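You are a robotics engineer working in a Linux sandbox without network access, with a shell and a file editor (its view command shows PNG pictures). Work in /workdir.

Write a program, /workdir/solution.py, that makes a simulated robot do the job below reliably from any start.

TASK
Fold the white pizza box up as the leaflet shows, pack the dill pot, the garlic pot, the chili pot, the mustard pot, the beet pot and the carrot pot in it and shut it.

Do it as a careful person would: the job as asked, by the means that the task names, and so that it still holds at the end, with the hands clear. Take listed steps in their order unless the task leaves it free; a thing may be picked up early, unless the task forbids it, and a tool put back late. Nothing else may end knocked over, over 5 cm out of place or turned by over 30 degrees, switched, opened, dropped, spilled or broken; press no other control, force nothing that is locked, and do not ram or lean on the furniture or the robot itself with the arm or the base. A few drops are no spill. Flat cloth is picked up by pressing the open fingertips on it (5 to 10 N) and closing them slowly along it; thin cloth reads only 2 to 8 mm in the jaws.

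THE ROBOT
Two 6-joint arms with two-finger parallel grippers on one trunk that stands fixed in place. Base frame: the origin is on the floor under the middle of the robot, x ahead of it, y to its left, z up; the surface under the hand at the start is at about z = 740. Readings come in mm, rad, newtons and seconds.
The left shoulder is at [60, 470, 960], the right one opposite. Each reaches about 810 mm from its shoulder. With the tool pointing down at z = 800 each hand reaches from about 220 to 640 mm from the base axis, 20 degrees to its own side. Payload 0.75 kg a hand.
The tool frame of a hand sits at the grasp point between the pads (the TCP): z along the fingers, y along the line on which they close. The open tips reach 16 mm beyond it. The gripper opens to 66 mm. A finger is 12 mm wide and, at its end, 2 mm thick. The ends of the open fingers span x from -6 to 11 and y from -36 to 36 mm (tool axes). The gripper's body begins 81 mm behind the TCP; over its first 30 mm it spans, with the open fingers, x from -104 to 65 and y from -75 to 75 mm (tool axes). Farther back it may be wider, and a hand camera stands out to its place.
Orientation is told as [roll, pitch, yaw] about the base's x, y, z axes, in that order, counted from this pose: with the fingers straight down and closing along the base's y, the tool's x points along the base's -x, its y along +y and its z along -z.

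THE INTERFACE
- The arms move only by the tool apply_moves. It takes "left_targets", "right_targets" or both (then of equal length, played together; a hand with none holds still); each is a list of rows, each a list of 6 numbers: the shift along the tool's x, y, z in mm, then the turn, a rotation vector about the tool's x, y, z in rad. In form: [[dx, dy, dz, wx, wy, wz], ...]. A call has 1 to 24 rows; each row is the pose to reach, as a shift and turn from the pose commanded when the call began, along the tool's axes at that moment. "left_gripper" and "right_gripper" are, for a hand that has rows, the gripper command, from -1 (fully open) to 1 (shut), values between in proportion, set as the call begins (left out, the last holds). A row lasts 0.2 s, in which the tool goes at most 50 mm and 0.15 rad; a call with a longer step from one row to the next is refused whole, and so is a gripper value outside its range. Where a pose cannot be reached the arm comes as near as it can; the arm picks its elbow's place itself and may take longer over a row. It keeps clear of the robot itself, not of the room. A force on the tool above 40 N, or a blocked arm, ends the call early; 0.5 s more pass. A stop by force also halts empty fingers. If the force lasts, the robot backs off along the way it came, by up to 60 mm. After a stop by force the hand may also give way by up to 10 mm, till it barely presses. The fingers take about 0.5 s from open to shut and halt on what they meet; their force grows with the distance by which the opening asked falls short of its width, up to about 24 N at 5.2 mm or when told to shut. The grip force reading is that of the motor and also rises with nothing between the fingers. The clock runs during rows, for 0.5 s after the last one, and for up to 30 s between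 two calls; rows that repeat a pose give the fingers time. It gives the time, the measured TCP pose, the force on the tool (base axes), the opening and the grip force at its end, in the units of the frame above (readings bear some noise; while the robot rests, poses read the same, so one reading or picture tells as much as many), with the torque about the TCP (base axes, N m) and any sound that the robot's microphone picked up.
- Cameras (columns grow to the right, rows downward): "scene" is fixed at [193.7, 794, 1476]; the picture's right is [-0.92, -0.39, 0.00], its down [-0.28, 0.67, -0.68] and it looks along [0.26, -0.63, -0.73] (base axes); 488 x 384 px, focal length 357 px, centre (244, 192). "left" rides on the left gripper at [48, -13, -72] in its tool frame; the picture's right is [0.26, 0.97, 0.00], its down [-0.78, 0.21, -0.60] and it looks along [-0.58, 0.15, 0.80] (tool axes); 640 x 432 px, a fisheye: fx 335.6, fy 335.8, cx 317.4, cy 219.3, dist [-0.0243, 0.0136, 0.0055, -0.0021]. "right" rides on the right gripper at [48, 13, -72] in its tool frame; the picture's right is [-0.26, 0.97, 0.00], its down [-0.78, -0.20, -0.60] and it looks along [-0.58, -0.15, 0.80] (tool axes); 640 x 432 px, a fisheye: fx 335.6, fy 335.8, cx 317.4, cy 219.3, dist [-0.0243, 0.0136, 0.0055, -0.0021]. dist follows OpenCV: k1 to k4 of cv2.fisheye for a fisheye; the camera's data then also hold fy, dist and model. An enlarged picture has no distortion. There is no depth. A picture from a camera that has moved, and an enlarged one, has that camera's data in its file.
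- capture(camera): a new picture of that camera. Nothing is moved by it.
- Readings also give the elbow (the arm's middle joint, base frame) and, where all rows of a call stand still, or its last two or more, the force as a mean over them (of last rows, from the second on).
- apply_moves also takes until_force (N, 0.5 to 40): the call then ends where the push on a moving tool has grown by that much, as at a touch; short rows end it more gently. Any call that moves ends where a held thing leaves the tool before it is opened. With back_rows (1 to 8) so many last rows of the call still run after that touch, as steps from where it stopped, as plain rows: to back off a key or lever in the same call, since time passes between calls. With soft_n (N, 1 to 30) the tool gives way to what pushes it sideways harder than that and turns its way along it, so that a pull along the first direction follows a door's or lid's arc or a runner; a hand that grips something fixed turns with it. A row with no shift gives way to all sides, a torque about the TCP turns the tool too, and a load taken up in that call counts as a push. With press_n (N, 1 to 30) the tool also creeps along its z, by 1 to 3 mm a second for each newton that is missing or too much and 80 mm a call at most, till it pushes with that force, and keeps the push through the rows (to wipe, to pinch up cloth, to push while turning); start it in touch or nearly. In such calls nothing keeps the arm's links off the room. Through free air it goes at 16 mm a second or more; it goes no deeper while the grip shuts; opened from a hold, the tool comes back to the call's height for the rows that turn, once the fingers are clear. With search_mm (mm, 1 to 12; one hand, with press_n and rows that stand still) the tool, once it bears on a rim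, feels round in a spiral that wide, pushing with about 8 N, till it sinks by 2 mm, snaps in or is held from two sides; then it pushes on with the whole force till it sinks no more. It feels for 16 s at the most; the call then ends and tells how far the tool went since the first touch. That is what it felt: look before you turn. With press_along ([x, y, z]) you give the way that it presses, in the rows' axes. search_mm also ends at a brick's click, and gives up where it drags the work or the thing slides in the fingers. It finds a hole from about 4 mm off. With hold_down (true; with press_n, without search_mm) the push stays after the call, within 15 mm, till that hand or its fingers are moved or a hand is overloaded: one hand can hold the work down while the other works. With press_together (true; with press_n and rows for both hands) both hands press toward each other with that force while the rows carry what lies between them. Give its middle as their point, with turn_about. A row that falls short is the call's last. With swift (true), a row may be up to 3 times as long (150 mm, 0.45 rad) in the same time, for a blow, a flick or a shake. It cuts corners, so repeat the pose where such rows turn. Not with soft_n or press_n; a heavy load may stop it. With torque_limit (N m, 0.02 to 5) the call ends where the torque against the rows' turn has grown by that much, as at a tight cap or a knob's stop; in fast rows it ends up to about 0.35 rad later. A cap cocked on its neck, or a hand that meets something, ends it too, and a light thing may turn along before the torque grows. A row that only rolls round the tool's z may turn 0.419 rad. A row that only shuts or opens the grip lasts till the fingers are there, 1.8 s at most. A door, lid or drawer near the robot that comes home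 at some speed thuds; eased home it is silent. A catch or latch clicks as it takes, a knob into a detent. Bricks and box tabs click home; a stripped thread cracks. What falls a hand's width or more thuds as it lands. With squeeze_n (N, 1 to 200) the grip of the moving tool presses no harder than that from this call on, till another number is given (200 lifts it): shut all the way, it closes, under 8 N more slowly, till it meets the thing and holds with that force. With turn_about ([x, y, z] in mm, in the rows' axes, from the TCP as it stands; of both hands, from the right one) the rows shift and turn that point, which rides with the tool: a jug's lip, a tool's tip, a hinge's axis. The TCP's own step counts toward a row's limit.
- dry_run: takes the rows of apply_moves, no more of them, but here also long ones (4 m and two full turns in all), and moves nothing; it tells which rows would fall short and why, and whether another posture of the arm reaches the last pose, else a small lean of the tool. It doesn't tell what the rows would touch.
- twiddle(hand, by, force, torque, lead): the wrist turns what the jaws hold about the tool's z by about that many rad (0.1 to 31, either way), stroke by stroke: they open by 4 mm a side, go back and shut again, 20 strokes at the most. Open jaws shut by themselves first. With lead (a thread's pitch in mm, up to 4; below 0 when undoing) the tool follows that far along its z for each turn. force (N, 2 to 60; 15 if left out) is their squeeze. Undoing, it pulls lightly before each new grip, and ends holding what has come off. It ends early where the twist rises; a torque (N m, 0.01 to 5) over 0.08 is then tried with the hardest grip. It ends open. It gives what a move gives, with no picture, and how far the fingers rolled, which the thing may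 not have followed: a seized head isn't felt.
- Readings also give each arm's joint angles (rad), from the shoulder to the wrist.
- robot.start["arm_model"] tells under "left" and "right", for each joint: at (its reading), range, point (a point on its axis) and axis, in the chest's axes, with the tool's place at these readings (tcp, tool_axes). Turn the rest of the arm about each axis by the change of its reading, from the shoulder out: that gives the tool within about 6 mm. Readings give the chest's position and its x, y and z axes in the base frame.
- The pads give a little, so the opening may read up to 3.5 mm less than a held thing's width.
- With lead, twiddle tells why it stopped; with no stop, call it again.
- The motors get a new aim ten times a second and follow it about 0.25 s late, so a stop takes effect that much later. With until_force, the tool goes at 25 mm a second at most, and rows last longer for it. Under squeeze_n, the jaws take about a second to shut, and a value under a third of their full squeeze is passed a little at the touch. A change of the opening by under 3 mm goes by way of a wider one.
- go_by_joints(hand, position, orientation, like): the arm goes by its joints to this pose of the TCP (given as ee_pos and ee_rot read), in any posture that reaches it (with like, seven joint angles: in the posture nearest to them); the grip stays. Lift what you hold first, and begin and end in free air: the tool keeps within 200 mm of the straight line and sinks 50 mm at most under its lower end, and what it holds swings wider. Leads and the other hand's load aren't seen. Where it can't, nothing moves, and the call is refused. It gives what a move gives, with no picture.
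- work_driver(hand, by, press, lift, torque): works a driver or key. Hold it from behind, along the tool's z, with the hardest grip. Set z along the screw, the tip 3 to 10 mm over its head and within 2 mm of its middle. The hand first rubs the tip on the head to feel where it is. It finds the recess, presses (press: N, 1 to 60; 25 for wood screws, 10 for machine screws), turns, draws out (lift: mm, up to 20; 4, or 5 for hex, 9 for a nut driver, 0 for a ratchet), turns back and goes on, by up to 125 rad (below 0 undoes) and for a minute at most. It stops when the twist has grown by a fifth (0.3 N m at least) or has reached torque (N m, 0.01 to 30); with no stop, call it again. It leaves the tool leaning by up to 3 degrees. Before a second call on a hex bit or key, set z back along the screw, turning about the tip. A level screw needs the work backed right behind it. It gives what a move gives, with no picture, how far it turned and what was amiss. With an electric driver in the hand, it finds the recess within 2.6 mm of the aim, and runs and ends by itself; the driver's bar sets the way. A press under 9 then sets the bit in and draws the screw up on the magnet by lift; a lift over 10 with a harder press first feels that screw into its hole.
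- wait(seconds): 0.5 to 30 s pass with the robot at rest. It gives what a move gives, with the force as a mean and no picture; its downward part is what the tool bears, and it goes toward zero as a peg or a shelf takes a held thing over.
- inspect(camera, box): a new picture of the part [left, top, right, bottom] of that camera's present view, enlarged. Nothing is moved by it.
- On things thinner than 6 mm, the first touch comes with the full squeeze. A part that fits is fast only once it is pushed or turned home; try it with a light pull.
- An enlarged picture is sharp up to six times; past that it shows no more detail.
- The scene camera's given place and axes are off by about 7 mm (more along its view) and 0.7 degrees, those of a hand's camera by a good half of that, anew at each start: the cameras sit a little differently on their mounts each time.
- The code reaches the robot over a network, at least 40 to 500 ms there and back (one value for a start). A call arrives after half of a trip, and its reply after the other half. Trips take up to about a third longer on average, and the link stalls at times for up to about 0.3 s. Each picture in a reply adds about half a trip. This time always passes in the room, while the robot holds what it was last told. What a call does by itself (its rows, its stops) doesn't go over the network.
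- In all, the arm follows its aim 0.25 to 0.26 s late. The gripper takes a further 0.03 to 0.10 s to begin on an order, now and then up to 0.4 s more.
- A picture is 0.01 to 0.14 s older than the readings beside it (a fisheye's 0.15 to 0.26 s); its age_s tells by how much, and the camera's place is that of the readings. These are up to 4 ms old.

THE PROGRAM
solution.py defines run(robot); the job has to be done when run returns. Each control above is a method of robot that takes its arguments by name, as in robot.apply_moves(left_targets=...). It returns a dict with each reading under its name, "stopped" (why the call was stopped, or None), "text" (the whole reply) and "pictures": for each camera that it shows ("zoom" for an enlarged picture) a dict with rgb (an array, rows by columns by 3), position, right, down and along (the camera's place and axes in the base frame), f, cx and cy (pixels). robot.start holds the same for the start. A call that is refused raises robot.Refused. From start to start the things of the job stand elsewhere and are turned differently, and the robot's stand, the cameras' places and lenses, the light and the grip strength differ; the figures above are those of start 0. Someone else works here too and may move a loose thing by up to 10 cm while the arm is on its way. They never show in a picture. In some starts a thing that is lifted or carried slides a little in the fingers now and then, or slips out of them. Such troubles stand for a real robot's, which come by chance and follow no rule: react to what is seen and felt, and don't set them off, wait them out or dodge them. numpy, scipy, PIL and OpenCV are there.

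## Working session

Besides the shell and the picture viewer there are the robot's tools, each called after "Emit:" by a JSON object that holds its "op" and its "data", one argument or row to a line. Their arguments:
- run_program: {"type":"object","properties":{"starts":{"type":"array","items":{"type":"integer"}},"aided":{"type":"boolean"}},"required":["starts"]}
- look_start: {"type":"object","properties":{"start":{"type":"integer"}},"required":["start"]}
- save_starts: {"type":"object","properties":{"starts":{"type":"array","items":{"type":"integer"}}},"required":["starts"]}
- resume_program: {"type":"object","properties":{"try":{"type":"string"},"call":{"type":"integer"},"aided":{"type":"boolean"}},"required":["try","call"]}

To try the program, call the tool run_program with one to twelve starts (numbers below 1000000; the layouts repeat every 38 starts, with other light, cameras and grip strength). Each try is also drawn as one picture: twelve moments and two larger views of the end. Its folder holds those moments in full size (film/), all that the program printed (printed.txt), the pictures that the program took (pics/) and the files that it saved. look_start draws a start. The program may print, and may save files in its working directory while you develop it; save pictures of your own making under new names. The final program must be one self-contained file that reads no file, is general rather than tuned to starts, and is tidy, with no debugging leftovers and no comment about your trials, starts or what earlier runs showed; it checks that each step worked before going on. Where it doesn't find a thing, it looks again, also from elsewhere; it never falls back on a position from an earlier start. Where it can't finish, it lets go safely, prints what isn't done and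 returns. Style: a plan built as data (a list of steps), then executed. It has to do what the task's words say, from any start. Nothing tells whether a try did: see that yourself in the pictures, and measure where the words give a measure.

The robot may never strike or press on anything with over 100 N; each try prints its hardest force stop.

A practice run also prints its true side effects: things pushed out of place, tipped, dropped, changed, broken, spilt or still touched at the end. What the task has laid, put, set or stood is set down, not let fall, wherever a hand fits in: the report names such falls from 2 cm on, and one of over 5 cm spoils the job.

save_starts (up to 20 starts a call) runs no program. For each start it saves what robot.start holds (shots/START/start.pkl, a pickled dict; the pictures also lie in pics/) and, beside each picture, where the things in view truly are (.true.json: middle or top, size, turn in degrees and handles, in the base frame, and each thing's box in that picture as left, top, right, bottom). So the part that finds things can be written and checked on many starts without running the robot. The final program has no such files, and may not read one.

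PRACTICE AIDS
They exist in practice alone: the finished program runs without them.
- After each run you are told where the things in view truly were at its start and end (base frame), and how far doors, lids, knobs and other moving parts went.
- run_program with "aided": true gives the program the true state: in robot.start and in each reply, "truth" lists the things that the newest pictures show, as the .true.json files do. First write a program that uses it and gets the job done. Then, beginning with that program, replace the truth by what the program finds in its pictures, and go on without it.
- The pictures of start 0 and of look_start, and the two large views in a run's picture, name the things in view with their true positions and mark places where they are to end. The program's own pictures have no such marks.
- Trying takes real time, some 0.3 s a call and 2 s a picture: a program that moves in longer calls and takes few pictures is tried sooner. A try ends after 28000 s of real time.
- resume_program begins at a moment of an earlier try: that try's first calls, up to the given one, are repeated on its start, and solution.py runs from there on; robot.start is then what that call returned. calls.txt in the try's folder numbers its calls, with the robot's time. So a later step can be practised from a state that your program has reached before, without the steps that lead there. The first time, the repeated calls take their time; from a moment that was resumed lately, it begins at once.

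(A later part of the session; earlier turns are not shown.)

```bash
cd /workdir; ls; cat exp.py; wc -l src/*.py; cat src/5_fold.py
```

```text
__pycache__
build.py
calfit.pkl
core.py
dbg.py
e1.py
e2.py
e3.py
e4.py
e5.py
e6.py
e7.py
exp.py
fold.py
geo.py
kin.py
lay.py
lib.py
lib0.py
mock.py
mont.py
ops.py
pics
rect.py
runs
shots
solution.py
src
src_058
src_059
src_060
start0
summ.py
t.py
tab.py
top.py
v
vis.py
def vary(S):
    global tucking
    if S in (45,72,75):
        real=tucking; n=[0]
        def f(inward):
            n[0]+=1
            if n[0]==2: LOG('SABOTAGE'); return real(-9)
            return real(inward)
        tucking=f
  166 src/1_base.py
  130 src/2_box.py
   73 src/3_see.py
  312 src/3b_track.py
  318 src/4_arms.py
  714 src/5_fold.py
  201 src/6_pots.py
  126 src/7_plan.py
 2040 total

# ----------------------------------------------------------------------------------------------------------- folding

class Site:
    """A hinge at which the left hand works. Its x axis points across the hinge, toward the flap.

    The inner finger is planted on the card and holds it down while the outer finger works the flap. A pose is given
    by the inner fingertip, the lean that lifts the outer finger, the jaws' width and a swivel about the vertical.
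    """

    STROKE = (((-13, 0, 3), -3, 66), ((-13, 0, 3), 44, 45), ((-40, 0, 3), 30, 20), ((-13, 0, 90), 0, 66))

    def __init__(self, bot, hinge, facing, moved=(), keys=STROKE, flips=(1, -1)):
        self.bot, self.arm, self.box = bot, bot.left, bot.box
        self.hinge, self.facing, self.moved, self.keys, self.flips = hinge, facing, moved, keys, flips
        self.down = self.outward = self.swivel = 0
        self.spot = None
        self.home = self.box.centre.copy()
        self.choose_posture()

    def choose_posture(self):
        """Choose which finger is the inner one and how the tool tilts along the hinge."""
        self.origin, self.axes = self.box.at(*self.hinge), rot_z(self.box.yaw + self.facing)
        options = []
        for self.flip, self.tilt in product(self.flips, (0, 10, -10, 18, -18, 25, -25)):
            free = min(room('left', *self.pose(*key)) for key in self.keys)
            roll = abs(inverse('left', *self.pose(*self.keys[0]))[5]) if free > 0 else 0
            options.append((min(free, 1) - abs(self.tilt) / 40 - roll / 30, free, self.flip, self.tilt))
        _, self.free, self.flip, self.tilt = max(options)

    def look(self, height=215):
        self.bot.look(self.hinge, self.moved, bearing(-self.pose(*self.keys[0])[1][:, 0]), height)
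        self.choose_posture()

    def pose(self, tip, lean, width, swivel=None):
        m = self.axes @ rot_z(self.swivel if swivel is None else swivel) @ rot_y(-lean) @ rot_x(self.tilt)
        across, along = self.flip * m[:, 0], -m[:, 2]
        R = np.c_[np.cross(across, along), across, along]
        corner = 2 * max(0, sin(lean)) + 5.5 * abs(sin(self.tilt))
        return self.origin + self.axes @ vec(*tip) + corner * UP + m[:, 0] * width / 2 - R @ TIP, R

    def tip(self):
        return (self.arm.tip(-self.flip) - self.origin) @ self.axes

    def here(self, z=3):
        return vec(*self.tip()[:2], z)

    def lean(self):
        return np.degrees(np.arcsin(self.flip * self.arm.pose()[1][2, 1]))

    def holding(self):
        return self.arm.grip_force() > 5

    def press(self, tip, lean, width=None, rows=1, mode='track', again=True, pull=0, jaws=None, **options):
        """Move while the inner finger presses down."""
        pose = self.pose(tip, lean, self.arm.opening() if width is None else width)
        for _ in range(3):
            push = pull - self.down * UP - self.outward * self.axes[:, 0]
            stop = self.arm.go(*[pose] * rows, width=jaws, mode=mode, push=push, finger=-self.flip, **options)
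            if not stop or not again:
                return stop
            mode = 'fresh'
            self.down *= .75 if 'force' in stop else 1
        return stop

    def regulate(self, force, gain=.4):
        """Bring the push toward the force wanted."""
        if not self.bot.last['stopped']:
            self.down += gain * (force - self.arm.pressing())
        self.down = np.clip(self.down, force - 9, force + 6)

    def slide_jaws(self, lean, width, force, step=7):
        """Move the outer finger while the inner one stays planted."""
        start = self.arm.opening()
        if abs(width - start) < 3.2:  # the gripper would go there by way of a wider opening
            return
        for w in np.linspace(start, width, max(1, int(np.ceil(abs(width - start) / step))) + 1)[1:]:
            self.regulate(force, .3)
            self.press(self.spot, lean, w, jaws=w)

    def hover(self, tip, lean, width, z=80):
        self.arm.rise(min(z, 80))
        self.arm.swing(*self.pose((tip[0], tip[1], z), lean, width), width=width, squeeze_n=200)

    def plant(self, tip, lean, width, force=9):
        self.spot, self.down, self.outward = vec(*tip), 0, 0
        self.arm.to(self.pose(self.spot + 5 * UP, lean, width), step=15, width=width, squeeze_n=200)
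        self.arm.go(self.pose(tip, lean, width), step=2)
        self.down = .45 * force
        self.press(tip, lean, width, mode='hold')
        if self.tip()[2] > 11:
            raise Trouble('the finger did not come down on the card')

    def leave(self, *way):
        """Lift off through poses given from the planted spot."""
        self.down = 0
        self.arm.go(*[self.pose(self.spot + shift, lean, width) for shift, lean, width in way])

    def stroke(self, angle, inset, width):
        """Squeeze the flap's edge and lean, which breaks its crease.

        Returns True if the edge slid up the outer finger instead; the inner finger then stays planted.
        """
        arm = self.arm
        self.plant((-inset, 0, 3), -2.5, width)
        self.regulate(10)
        self.press((.5 - inset, 0, 3), -2.5, width - 6, 3, 'hold', jaws=width - 12, squeeze_n=7)
        width, tip = arm.opening(), self.here()
        self.down, self.outward = 18, 4
        arm.go(self.pose(tip, -4.4, width), self.pose(tip, -2.4, width), mode='track', finger=-self.flip,
               push=-self.down * UP - self.outward * self.axes[:, 0])
        self.outward = 7
        self.regulate(22)
        self.press(tip, -2.4, width, 3, 'hold', jaws=width - 20, squeeze_n=16)
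        if angle > 14 and arm.opening() < width - 14:
            self.spot, self.down, self.outward = self.here(), min(self.down, 18), 0
            return True
        for lean in (4, 14, 24, 34, 44):
            self.regulate(22)
            if not self.press(self.here(), lean, again=False, turn=.06) and not self.holding():
                break
        if self.holding():
            self.bot.wait(8)
        self.release()
        return False

    def release(self):
        """Open, draw the box back to where it lay and lift off."""
        back = self.spot + (self.home - self.box.centre) @ self.axes
        self.spot, self.down, self.outward, lean = self.here(), min(self.down, 8), 0, self.lean()
        self.press(self.spot, lean, mode='hold')
        self.slide_jaws(lean, 66, 9, 30)
        way = (back - self.here()) * [1, 1, 0]
        if norm(way) > 5:
            self.regulate(9)
            self.press(self.here() + way * min(1, 28 / norm(way)), lean, 66, mode='fresh', step=12,
                       pull=3 * self.axes @ way / norm(way))
        self.spot = self.here()
        self.leave(((0, 0, 12), lean, 66), ((8, 0, 55), 0, 66))

    def lift_flap(self, length):
        """Get the outer finger behind the flap, with the inner one planted at the hinge."""
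        for _ in range(8):
            angle = self.box.total(*self.moved)
            width = min(66, length * cos(max(0, angle - 6)) + 18)
            self.hover((-13, 0), -3, width, 70)
            if angle > 38:
                self.plant((-10, 0, 3), -1, width, 25)
                self.down = 18
                self.slide_jaws(0, width - 14, 18)
                return
            if self.stroke(angle, 13, width):
                return
            self.look()
        raise Trouble('the flap does not come up')

    def clamp(self, most):
        """Pinch the flap upright and lean it inward."""
        self.press(self.spot, -2, squeeze_n=200)
        if self.arm.opening() > 30:
            self.slide_jaws(-2, 26, 17, 10)
        self.press(self.spot, 8)
        self.slide_jaws(8, 3, 17, 10)
        self.press(self.spot, 8, 2, 2, 'hold', jaws=0)
        for lean in (.6 * most, most):
            self.regulate(16)
            self.press(self.spot, lean, 2, turn=.08)
        self.bot.wait(5)
        self.down = 12
        self.press(self.spot, 4, 2)
        self.slide_jaws(4, 50, 9, 25)
        self.leave(((0, 0, 5), 4, 50))

    def overbend(self, length, angle):
        """Bend the standing flap well past upright, so that it springs back only to about upright."""
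        def width_for(inset):
            return (inset * sin(angle) + 1.5 + 1.5 * cos(angle)) / sin(angle - 28)

        inset = min(40, 59 - length * cos(self.box.total(*self.moved)))
        self.hover((-inset, 0), 1, 66, 70)
        self.plant((-inset, 0, 3), 1, 66, 25)
        self.down = 20
        self.slide_jaws(3, inset + 12, 20, 12)
        self.press(self.spot, 28, turn=.08)
        self.slide_jaws(28, width_for(inset) + 6, 20)
        inset = -self.tip()[0]
        self.slide_jaws(28, width_for(inset) + 1, 20)
        self.bot.wait(15)
        self.down = 15
        self.slide_jaws(28, inset + 8, 14, 8)
        self.press(self.spot, 8)
        self.slide_jaws(8, 66, 8, 20)
        self.leave(((0, 0, 77), 8, 66))


Flap = namedtuple('Flap', 'hinge facing length hinges bend stands lean', defaults=(42,))
FLAPS = {'left side': Flap((-86.5, 0), 180, 47.9, ('left side',), 152, 80),
         'right side': Flap((86.5, 0), 0, 47.9, ('right side',), 152, 80),
         'inner wall': Flap((0, -144), -90, 47.5, ('wall top', 'inner wall'), 150, 76),
         'left lid wing': Flap((-82.3, 240), 180, 39.5, ('left lid wing',), 155, 87),
         'right lid wing': Flap((82.3, 240), 0, 39.5, ('right lid wing',), 155, 87),
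         'lid flap': Flap((0, 311), 90, 42.3, ('lid flap',), 132, 60)}


def flap_site(bot, name):
    flap = FLAPS[name]
    return Site(bot, flap.hinge, flap.facing, flap.hinges)


def stand_flap(bot, name):
    """Fold a flat flap up so that it stays up."""
    flap, site = FLAPS[name], flap_site(bot, name)
    site.look()
    if bot.box.total(*flap.hinges) < 56:
        site.lift_flap(flap.length)
        site.clamp(flap.lean)
        site.look()
    for more in (0, 5, 10):
        angle = bot.box.total(*flap.hinges)
        if not 50 < angle < flap.stands:
            break
        if settle_box(bot):
            site.look()
        site.overbend(flap.length, flap.bend + more)
        site.look()
    return bot.box.total(*flap.hinges) > flap.stands - 4


def work_pose(bot, reach=372, farthest=225, nearest=None):
    """Where both hands work well on a box that extends this far toward the lid's end."""
    y = min(max(bot.box.centre[1], nearest or bot.clear_from), bot.free_to - reach, farthest)
    x = np.interp(y, (105, 165, 225), (374, 403, 415))
    return vec(x, y, bot.box.centre[2]), np.interp(y, (105, 165), (-12, -6))


def drag_blank(bot, goal):
    """Press on the flat base and draw it along."""
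    site = Site(bot, (0, 20), -90, keys=(((0, 0, 3), 3, 20),))
    site.hover((0, 0), 3, 20)
    site.plant((0, 0, 3), 3, 20)
    site.regulate(8)
    way = goal - bot.box.centre
    site.press(site.spot + way @ site.axes, 3, 20, mode='fresh', step=12, pull=3 * way / norm(way))
    site.spot = site.here()
    site.leave(((0, 0, 77), 3, 20))
    bot.box.centre = goal
    bot.look()


def move_box(bot, goal, yaw):
    """Pinch a standing side wall and slide the box to a pose."""
    box, arm = bot.box, bot.left
    options = []
    for (name, m), along, heading, tilt in product(SIDES.items(), (0, -45, 45), (90, -90), (0, 12, -12, 24, -24)):
        if box.angle[name] > 60:
            held = vec(m * (86.5 + 24 * cos(box.angle[name])), along, 25)
            way = []
            for u in (0, .5, 1):
                turned = box.yaw + u * (yaw - box.yaw)
                R = tool(turned + heading, tilt)
                way.append((box.centre + u * (goal - box.centre) + rot_z(turned) @ held - R @ TIP, R))
            free = min(room('left', p + lift * UP, R) for p, R in way for lift in (0, 60))
            rolls = [inverse('left', *pose)[5] for pose in way] if free > 0 else [0]
            if np.ptp(rolls) < 3:
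                options.append((min(free, 1) - abs(tilt) / 60 - abs(along) / 200 - abs(rolls[0]) / 30, way))
    way = max(options, key=lambda option: option[0])[1]
    p, R = way[0]
    arm.rise(75)
    arm.swing(p + 55 * UP, R, width=44, squeeze_n=200)
    arm.to(way[0], step=15, within=1.5)
    arm.jaws(0, 4)
    if not 1 < arm.opening() < 8:
        raise Trouble('the side wall is not in the fingers')
    stop = arm.go(*[(p + UP, R) for p, R in way[1:]], step=12, turn=.06)
    if not stop:
        arm.to(way[-1], within=2, tries=1)
        box.centre, box.yaw = goal, yaw
    arm.jaws(30)
    bot.look(height=330 if box.total(*COVER) > 10 else 215)
    if norm(goal - box.centre) > 20 or abs(yaw - box.yaw) > 8:
        raise Trouble('the box did not follow the hand')


def settle_box(bot, *limits):
    """Bring the box to its work pose, once a side wall stands. Returns whether it was moved."""
    box, (goal, yaw) = bot.box, work_pose(bot, *limits)
    if max(box.angle[name] for name in SIDES) < 60 or (norm(goal - box.centre) < 17 and abs(yaw - box.yaw) < 6):
        return False
    move_box(bot, goal, yaw)
    return True


def raise_flap(bot, name):
    settle_box(bot)
    return stand_flap(bot, name)


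def raise_side(bot):
    """Stand up the side wall that is easier to reach among those still down."""
    settle_box(bot)
    todo = [name for name in SIDES if name not in bot.finished]
    name = max(todo, key=lambda n: min(flap_site(bot, n).free, 1.5) - abs(flap_site(bot, n).tilt) / 20)
    if flap_site(bot, name).free < .7 and len(todo) == 2:
        drag_blank(bot, work_pose(bot)[0])
    if stand_flap(bot, name):
        bot.finished.add(name)
    return name in bot.finished


# Each pass plants the inner finger, then sweeps the outer one round it behind the ear. Points count from the ear's
# hinge, along the unfolded ear and inward; the sweep is given as (angle of the ear, distance from its hinge).
EarPass = namedtuple('EarPass', 'below plant start sweep unwind seconds')
EAR_PASSES = [EarPass(36, (7, 48), (24, -15.8), ((0, 22), (18, 25), (38, 36), (58, 45), (75, 48)), 0, 8),
              EarPass(66, (-23, 23), (40, 5), ((55, 26), (80, 26), (105, 29), (127, 32)), -28, 8),
              EarPass(77, (-41, 27), (25, 25), ((90, 32), (112, 35), (128, 38), (139, 41)), -8, 15)]
# The back ears have to stay square, or the back wall jams under them.
SQUARE_PASS = EarPass(86, (-45, 16), (20, 22), ((90, 24), (112, 25), (130, 28), (143, 33), (150, 38)), 0, 15)
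< truncated lines 375-422 >
    for name in SIDES:
        if bot.box.angle[name] < 83:
            site = flap_site(bot, name)
            site.hover((-22, 0), 2, 66, 75)
            site.plant((-22, 0, 3), 2, 66, 20)
            site.down = 12
            site.slide_jaws(9, 22, 12, 15)
            bot.wait(3)
            site.slide_jaws(5, 56, 9, 20)
            site.leave(((0, 0, 75), 5, 56))
            site.look()


def on_inner_wall(box, r):
    """A point on the inner wall's outer face, r from its hinge, in the front wall's site."""
    a, b, c = np.cumsum([box.angle[name] for name in FRONT])
    return 1.5 * UP + 47.9 * rising(a) + 6.8 * rising(b) + r * rising(c) + 1.5 * rising(c - 90)


def prop_front(site, angle):
    """Plant the inner finger on the base and push the front wall up to this angle with the outer one."""
    box, arm = site.box, site.arm
    for _ in range(6):
        ridge, edge = on_inner_wall(box, 0)[0], on_inner_wall(box, 47)[0]
        if box.angle['front wall'] > 38:
            x = max(ridge - 61, min(ridge + edge - 66, -28) / 2)
            site.hover((x, 0), -2.5, 66, 100)
            arm.go(site.pose((x, 0, 12), -2.5, 66), step=15)
            site.plant((x, 0, 3), 0, 66, 25)
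            site.down = 16
            break
        inset = min(14, 63 - max(ridge + 1, edge - 5))
        site.hover((8 - inset, 0), -2.5, 66, 95)
        arm.go(site.pose((8 - inset, 0, 45), -2.5, 66), site.pose((-inset, 0, 12), -2.5, 66), step=15)
        if site.stroke(box.angle['front wall'], inset, 66):
            break
        arm.rise(95)
        site.look()
    else:
        raise Trouble('the front wall does not come up')
    site.press(site.spot, -2, squeeze_n=200)
    width = 32.4 + .73 * (90 - angle) - .819 * site.spot[0]
    site.slide_jaws(-2, min(width, arm.opening()), 16)
    site.press(site.spot, 40, turn=.08)
    site.slide_jaws(40, width, 16)


def raise_front(bot):
    """Fold the front wall up against the ears."""
    settle_box(bot)
    site = Site(bot, (0, -91.7), -90, FRONT)
    site.look()
    prop_front(site, 96)
    bot.wait(10)
    site.slide_jaws(40, 66, 9, 12)
    site.leave(((-45, 0, 55), 40, 66), ((-25, 0, 100), 10, 66))
    site.look()
    return bot.box.angle['front wall'] > 42


class Hold:
    """The right hand's shut fingertips, which press on the box and keep it still while the left hand works."""

    def __init__(self, bot, poses, force, left_poses, card=None):
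        """Take the pose that is freest and keeps farthest from the left hand and from the card."""
        self.arm, self.push = bot.right, 0
        left = np.concatenate([balls('left', *pose, 50) for pose in left_poses])
        options = []
        for p, R in poses:
            if room('right', p, R) > .1 and min(room('right', p + 45 * UP, R), room('right', *self.above(p, R))) > .25:
                q = inverse('right', p, R)
                aim = forward('right', q + strain('right', q, -force * UP))[:2]
                margins = [room('right', p, R), room('right', *aim) + .3]
                if min(margins) > 0:
                    body = balls('right', p, R)
                    margins.append((min(gap(left, body), gap(left, balls('right', *aim)) + 10) - 8) / 24)
                    margins.append(2 if card is None else (gap(card, body) + 2) / 10)
                    options.append((min(margins) + np.minimum(margins, 2).mean() / 5, p, R))
        if not options:
            raise Trouble('the right hand cannot reach the box')
        self.pose = p, R = max(options, key=lambda option: option[0])[1:]
        self.arm.swing(*self.above(p, R), width=0, squeeze_n=200)
        self.arm.to((p + 45 * UP, R), (p + 16 * UP, R), step=20, within=1.2, tries=3)
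        self.arm.go((p + 3 * UP, R), step=3)

    @staticmethod
    def above(p, R):
        return p + 60 * UP - 40 * R[:, 2], R

    @classmethod
    def on_front(cls, bot, places, height, force, left_poses):
        """The fingers lie nearly level across the top of the front wall."""
        box, poses = bot.box, []
        for x, turn, (tilt, spin) in product(places, range(-40, 1, 10), ((62, 60), (56, 90), (62, -60), (62, 120))):
            R = tool(box.yaw + 90 + turn, tilt, spin)
            poses.append((box.at(x, -78, height) - R @ TIP, R))
        return cls(bot, poses, force, left_poses)

    @classmethod
    def on_base(cls, bot, force, left_poses, card):
        box, poses = bot.box, []
        for y, turn, tilt, spin in product((-26, -34), (-30, -15, 0), (18, 24, 30, 36), (0, 90, 135, 180, -135, -90)):
            R = tool(box.yaw + 90 + turn, tilt, spin)
            poses.append((box.at(-35, y, 3) - R @ TIP, R))
        return cls(bot, poses, force, left_poses, card)

    def press(self, force):
        """Bring the downward push to about this force."""
        for _ in range(5):
            missing = force - self.arm.pressing()
            if self.push and abs(missing) < 3.5:
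                return
            self.push = np.clip(self.push + np.clip(.75 * missing, -15, 9), 2, force + 4)
            if self.arm.go(self.pose, mode='hold', push=-self.push * UP):
                self.push *= .7
                self.arm.go(self.pose, push=-self.push * UP)
                return
            if self.arm.pose()[0][2] < self.pose[0][2] - 14:
                self.leave()
                raise Trouble('the right hand has missed the box')

    def leave(self, *way):
        """Ease off and draw back; `way` gives steps as (up, back along the fingers)."""
        self.arm.go(self.pose, mode='hold')
        p, R = self.arm.pose()
        way = way or ((12, 0), (45, 0))
        if self.arm.go(*[(p + up * UP - back * R[:, 2], R) for up, back in way], self.above(p, R), step=20):
            self.arm.go(self.above(p, R), step=20)
        self.arm.park()


# The inner fingertip (x, z), the lean and the jaws' width: out from under the inner wall and onto it; then round it.
ROLL_OVER = [(-18, 10, 40, 66), (-40, 10, 25, 66), (-57, 14, 0, 66), (-58, 94, 0, 66)]
ROLL_DOWN = [(-30, 90, 0, 48), (-30, 50, 0, 44), (-33, 37, 0, 40)]
ROLL_PINCH = [(-33, 30, 0, 35), (-31, 24, 0, 31), (-27, 19, 0, 26), (-22, 15, 0, 21), (-18, 13, 0, 15),
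              (-13, 12, 0, 10)]


ROLLED = {'front wall': 90, 'wall top': 82, 'inner wall': 98, 'left front ear': 90, 'right front ear': 90}


def front_locked(bot):
    """Whether the tabs have clicked and the front wall stays upright; loose card would spring back."""
    locked = abs(bot.box.angle['front wall'] - 90) < 7 and (bot.clicks > 0 or bot.retries > 1)
    bot.fixed = ROLLED if locked else {}
    bot.box.angle.update(bot.fixed)
    return locked


def roll_front(bot):
    """Roll the inner wall over the ears and press its tabs home."""
    if front_locked(bot):
        return True
    settle_box(bot)
    straighten_sides(bot)
    box, arm = bot.box, bot.left
    keys = [((x, 0, z), lean, width) for x, z, lean, width in ROLL_OVER + ROLL_DOWN[::2] + ROLL_PINCH[-1:]]
    site = Site(bot, (48, -91.7), -90, FRONT, keys + [((-20, 0, 100), -3, 66)], flips=(-1,))
    site.look()
    prop_front(site, 84)
    box.angle['front wall'], bot.clicks = 86, 0
    hold = Hold.on_front(bot, (-64, -52), 55, 28, [site.pose(*key) for key in keys])
    hold.press(16)
    site.slide_jaws(40, 66, 9, 15)
    arm.go(*[site.pose((x, 0, z), lean, width) for x, z, lean, width in ROLL_OVER], step=15)
    for x, z, lean, width in ROLL_DOWN:
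        arm.go(site.pose((x, 0, z), lean, width), step=6, width=width)
    hold.press(12)
    for x, z, lean, width in ROLL_PINCH:
        site.down = 7
        site.press((x, 0, z), lean, width, 2, jaws=width)
        if site.tip()[2] > z + 18:
            raise Trouble('the inner wall does not fold down')
    arm.jaws(0)
    if not 6 < arm.opening() < 13:
        raise Trouble('the inner wall is not in the fingers')
    for force, width in ((24, 9), (31, 9), (31, 13), (31, 0), (12, 14), (33, 14), (33, 0), (33, 10), (33, 13)):
        if bot.clicks:
            break
        hold.press(force)
        arm.jaws(width, squeeze_n=16)
    if bot.clicks:
        arm.jaws(14)
        hold.press(32)
        bot.wait(8)
    box.angle.update(ROLLED)
    hold.leave()
    width = 30 if bot.clicks else 66
    site.spot = site.here(site.tip()[2])
    arm.go(*[site.pose(site.spot + [-.7 * (width - 15), 0, 2], 0, width)] * 3, width=width, squeeze_n=200)
    site.leave(((-.7 * (width - 15), 0, 90), 0, width))
    site.look()
    return front_locked(bot)


LID_BEND = 124


class Lid(Site):
    """The back wall and the lid, which swing about the back wall's hinge from 0 (flat) to 180 (shut)."""

    RAISING = ((220, 0, 15), 0, 3), ((165, 0, 30), -20, 66), ((108, 0, 200), 50, 3), ((-145, 0, 195), -20, 66)
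    SHUTTING = ((60, 0, 190), -20, 66), ((-145, 0, 195), -20, 66), ((-167, 0, 59), 32, 37), ((-175, 0, 55), -10, 24)

    def __init__(self, bot, keys, across=0):
        super().__init__(bot, (across, 91.6), 90, COVER, keys)

    def angle(self):
        back, lid = self.box.angle['back wall'], self.box.total(*COVER)
        x, _, z = 48.5 * rising(back) + 171 * rising(lid)
        return lid if back > 80 else np.degrees(np.arctan2(z, x))

    def look(self, height=370):
        self.bot.left.rise(height - 110)
        heading = bearing(-self.pose(*self.keys[0])[1][:, 0])
        pic = self.bot.look((0, 110 if self.angle() < 150 else 0), COVER, heading, height)
        self.choose_posture()
        return pic

    def is_shut(self):
        """Look at the lid. While a pot shows, it has sprung open, whatever its outline suggests."""
        pic = self.look()
        if self.angle() > 150 and any(in_box(self.box, p) for p in find_pots(pic, self.box).values()):
            self.box.angle.update({'back wall': 46, 'lid': 46, 'lid flap': 74})
            self.look()
            return False
        return self.box.total(*COVER) > 175

    @staticmethod
    def corner(angle):
        """Where the lid meets its flap."""
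        return 1.5 * UP + 48.5 * rising(min(angle, 90)) + 171 * rising(angle)

    def pinching(self, angle):
        """The pose that holds the lid by its flap."""
        lean = max(0, angle - 7)
        return self.pose(self.corner(angle) + 13 * rising(lean + 90) - [1, 0, 0], lean, 2)

    def pushing(self, angle, lean=-20, width=66, inward=0, away=0):
        """The pose with the outer finger behind the lid, just short of the corner."""
        along, short = max(angle, 70), np.interp(angle, (70, 120), (22, 30)) + inward
        tip = self.corner(angle) - short * rising(along) + (1.5 + away) * rising(along - 90)
        tip[2] = max(tip[2], 4)
        return self.pose(tip - width * rising(lean), lean, width)

    def height(self):
        """How high the outer finger rests on the lid."""
        return self.arm.tip(self.flip)[2] - self.origin[2]

    def push_to(self, end):
        """Come down behind the lid and swing it forward."""
        start = min(self.angle(), 85)
        p, R = self.pushing(start, away=8)
        self.arm.swing(p - 70 * R[:, 2], R, width=66, squeeze_n=200)
        self.arm.to((p, R), step=15, within=2, tries=2)
        if self.arm.go(*[self.pushing(a) for a in np.arange(start, end, 5)], self.pushing(end), step=12):
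            raise Trouble('the lid does not swing')

    def push_through(self, keys):
        for angle, lean, width, *inward in keys:
            if self.arm.go(*[self.pushing(angle, lean, width, *inward)] * 2, step=6, width=width):
                raise Trouble('the lid does not go down')


def raise_lid(bot):
    """Break the back wall's and the lid's creases, so that the lid stands open."""
    settle_box(bot, 350, 150)
    box, arm, lid = bot.box, bot.left, Lid(bot, Lid.RAISING)
    if box.total(*COVER) < 4:
        bot.look(FLAPS['lid flap'].hinge)
        lid.choose_posture()
    card = box.bent(COVER, (90, LID_BEND - 90)).balls()
    hold = Hold.on_base(bot, 22, [lid.pinching(58), lid.pushing(LID_BEND)], card)
    hold.press(22)
    if box.total(*COVER) < 4:
        inside_flap = lid.corner(0) + [-13, 0, 13]
        lid.hover(inside_flap, 0, 48, 75)
        arm.to(lid.pose(inside_flap, 0, 48), step=15, within=1.5)
        arm.to(lid.pose(inside_flap, 0, 28), step=6, width=28)
        arm.go(*[lid.pinching(0)] * 3, width=0)
        if not 1 < arm.opening() < 7:
            raise Trouble('the lid flap is not in the fingers')
        hold.press(22)
        if arm.go(*[lid.pinching(a) for a in range(4, 59, 6)], step=15):
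            raise Trouble('the lid does not lift')
        bot.wait(6)
        arm.go(*[lid.pinching(a) for a in (50, 42, 34, 28)], step=15)
        arm.jaws(40)
        p, R = arm.pose()
        arm.go((p - 55 * R[:, 2], R), width=66)
        box.angle.update({'back wall': 16, 'lid': 0})
        lid.look()
    hold.press(22)
    lid.push_to(LID_BEND)
    bot.wait(20)
    arm.go(*[lid.pushing(a) for a in range(LID_BEND - 5, 49, -5)], step=12)
    p, R = arm.pose()
    arm.go((p - 70 * R[:, 2], R), step=12)
    box.angle.update({'back wall': 42, 'lid': 15})
    hold.leave()
    lid.look()
    return box.angle['back wall'] > 37 - 6 * bot.retries


# The lid's angle, the lean and the jaws' width. The outer finger brings the lid down; the inner one tucks its flap in.
SHUT_DOWN = [(138, -14, 66), (145, -7, 66), (152, 0, 66)]


def tucking(inward):
    """The rest of the way; the fingers reach this much farther in while they bend the flap."""
    bending = [(angle, 35, 32, inward) for angle in (161, 165, 168, 170)]
    return [(162, 12, 66), (161, 16, 56), (161, 22, 44), *bending, (170.5, 10, 42), (170.5, -10, 44)]


def shut_lid(bot):
    """Swing the lid down, tuck its flaps inside the walls and press it home."""
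    arm, lid, hold = bot.left, Lid(bot, Lid.SHUTTING, 35), None
    if lid.is_shut():
        return True
    if lid.angle() < 140:  # else the lid is already in the way of the right hand
        if settle_box(bot, 300, 225, 205):
            lid.look()
        way = [lid.pushing(*key) for key in SHUT_DOWN + tucking(4)]
        hold = Hold.on_front(bot, (-77 + 3 * bot.retries,), 50, 16, way)
        hold.press(16)
    lid.push_to(130)
    if hold:
        hold.press(16)
    lid.push_through(SHUT_DOWN)
    for inward in (4, 7, 10):
        lid.push_through(tucking(inward))
        if lid.height() < 79:  # else the flap stands on the front wall
            break
    if hold:
        hold.leave((4, 6), (8, 30))
    arm.go(lid.pushing(173, -10, 44), step=6)
    if lid.height() > 75:
        raise Trouble('the lid flap does not go inside the front wall')
    arm.go(*[lid.pushing(angle, -10, 44) for angle in (177, 180)], step=6)
    arm.go(*[lid.pushing(180, -10, 44)] * 2, mode='hold', push=-8 * UP, finger=lid.flip)
    bot.wait(20)
    p, R = arm.pose()
    for z in (3, 8, 16, 30, 60, 120):
        arm.go((p + z * UP, R), step=6)
    bot.box.angle.update({'back wall': 88, 'lid': 93, 'lid flap': 88})
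    if not lid.is_shut():
        return False
    bot.wait(20)
    return lid.is_shut()
```

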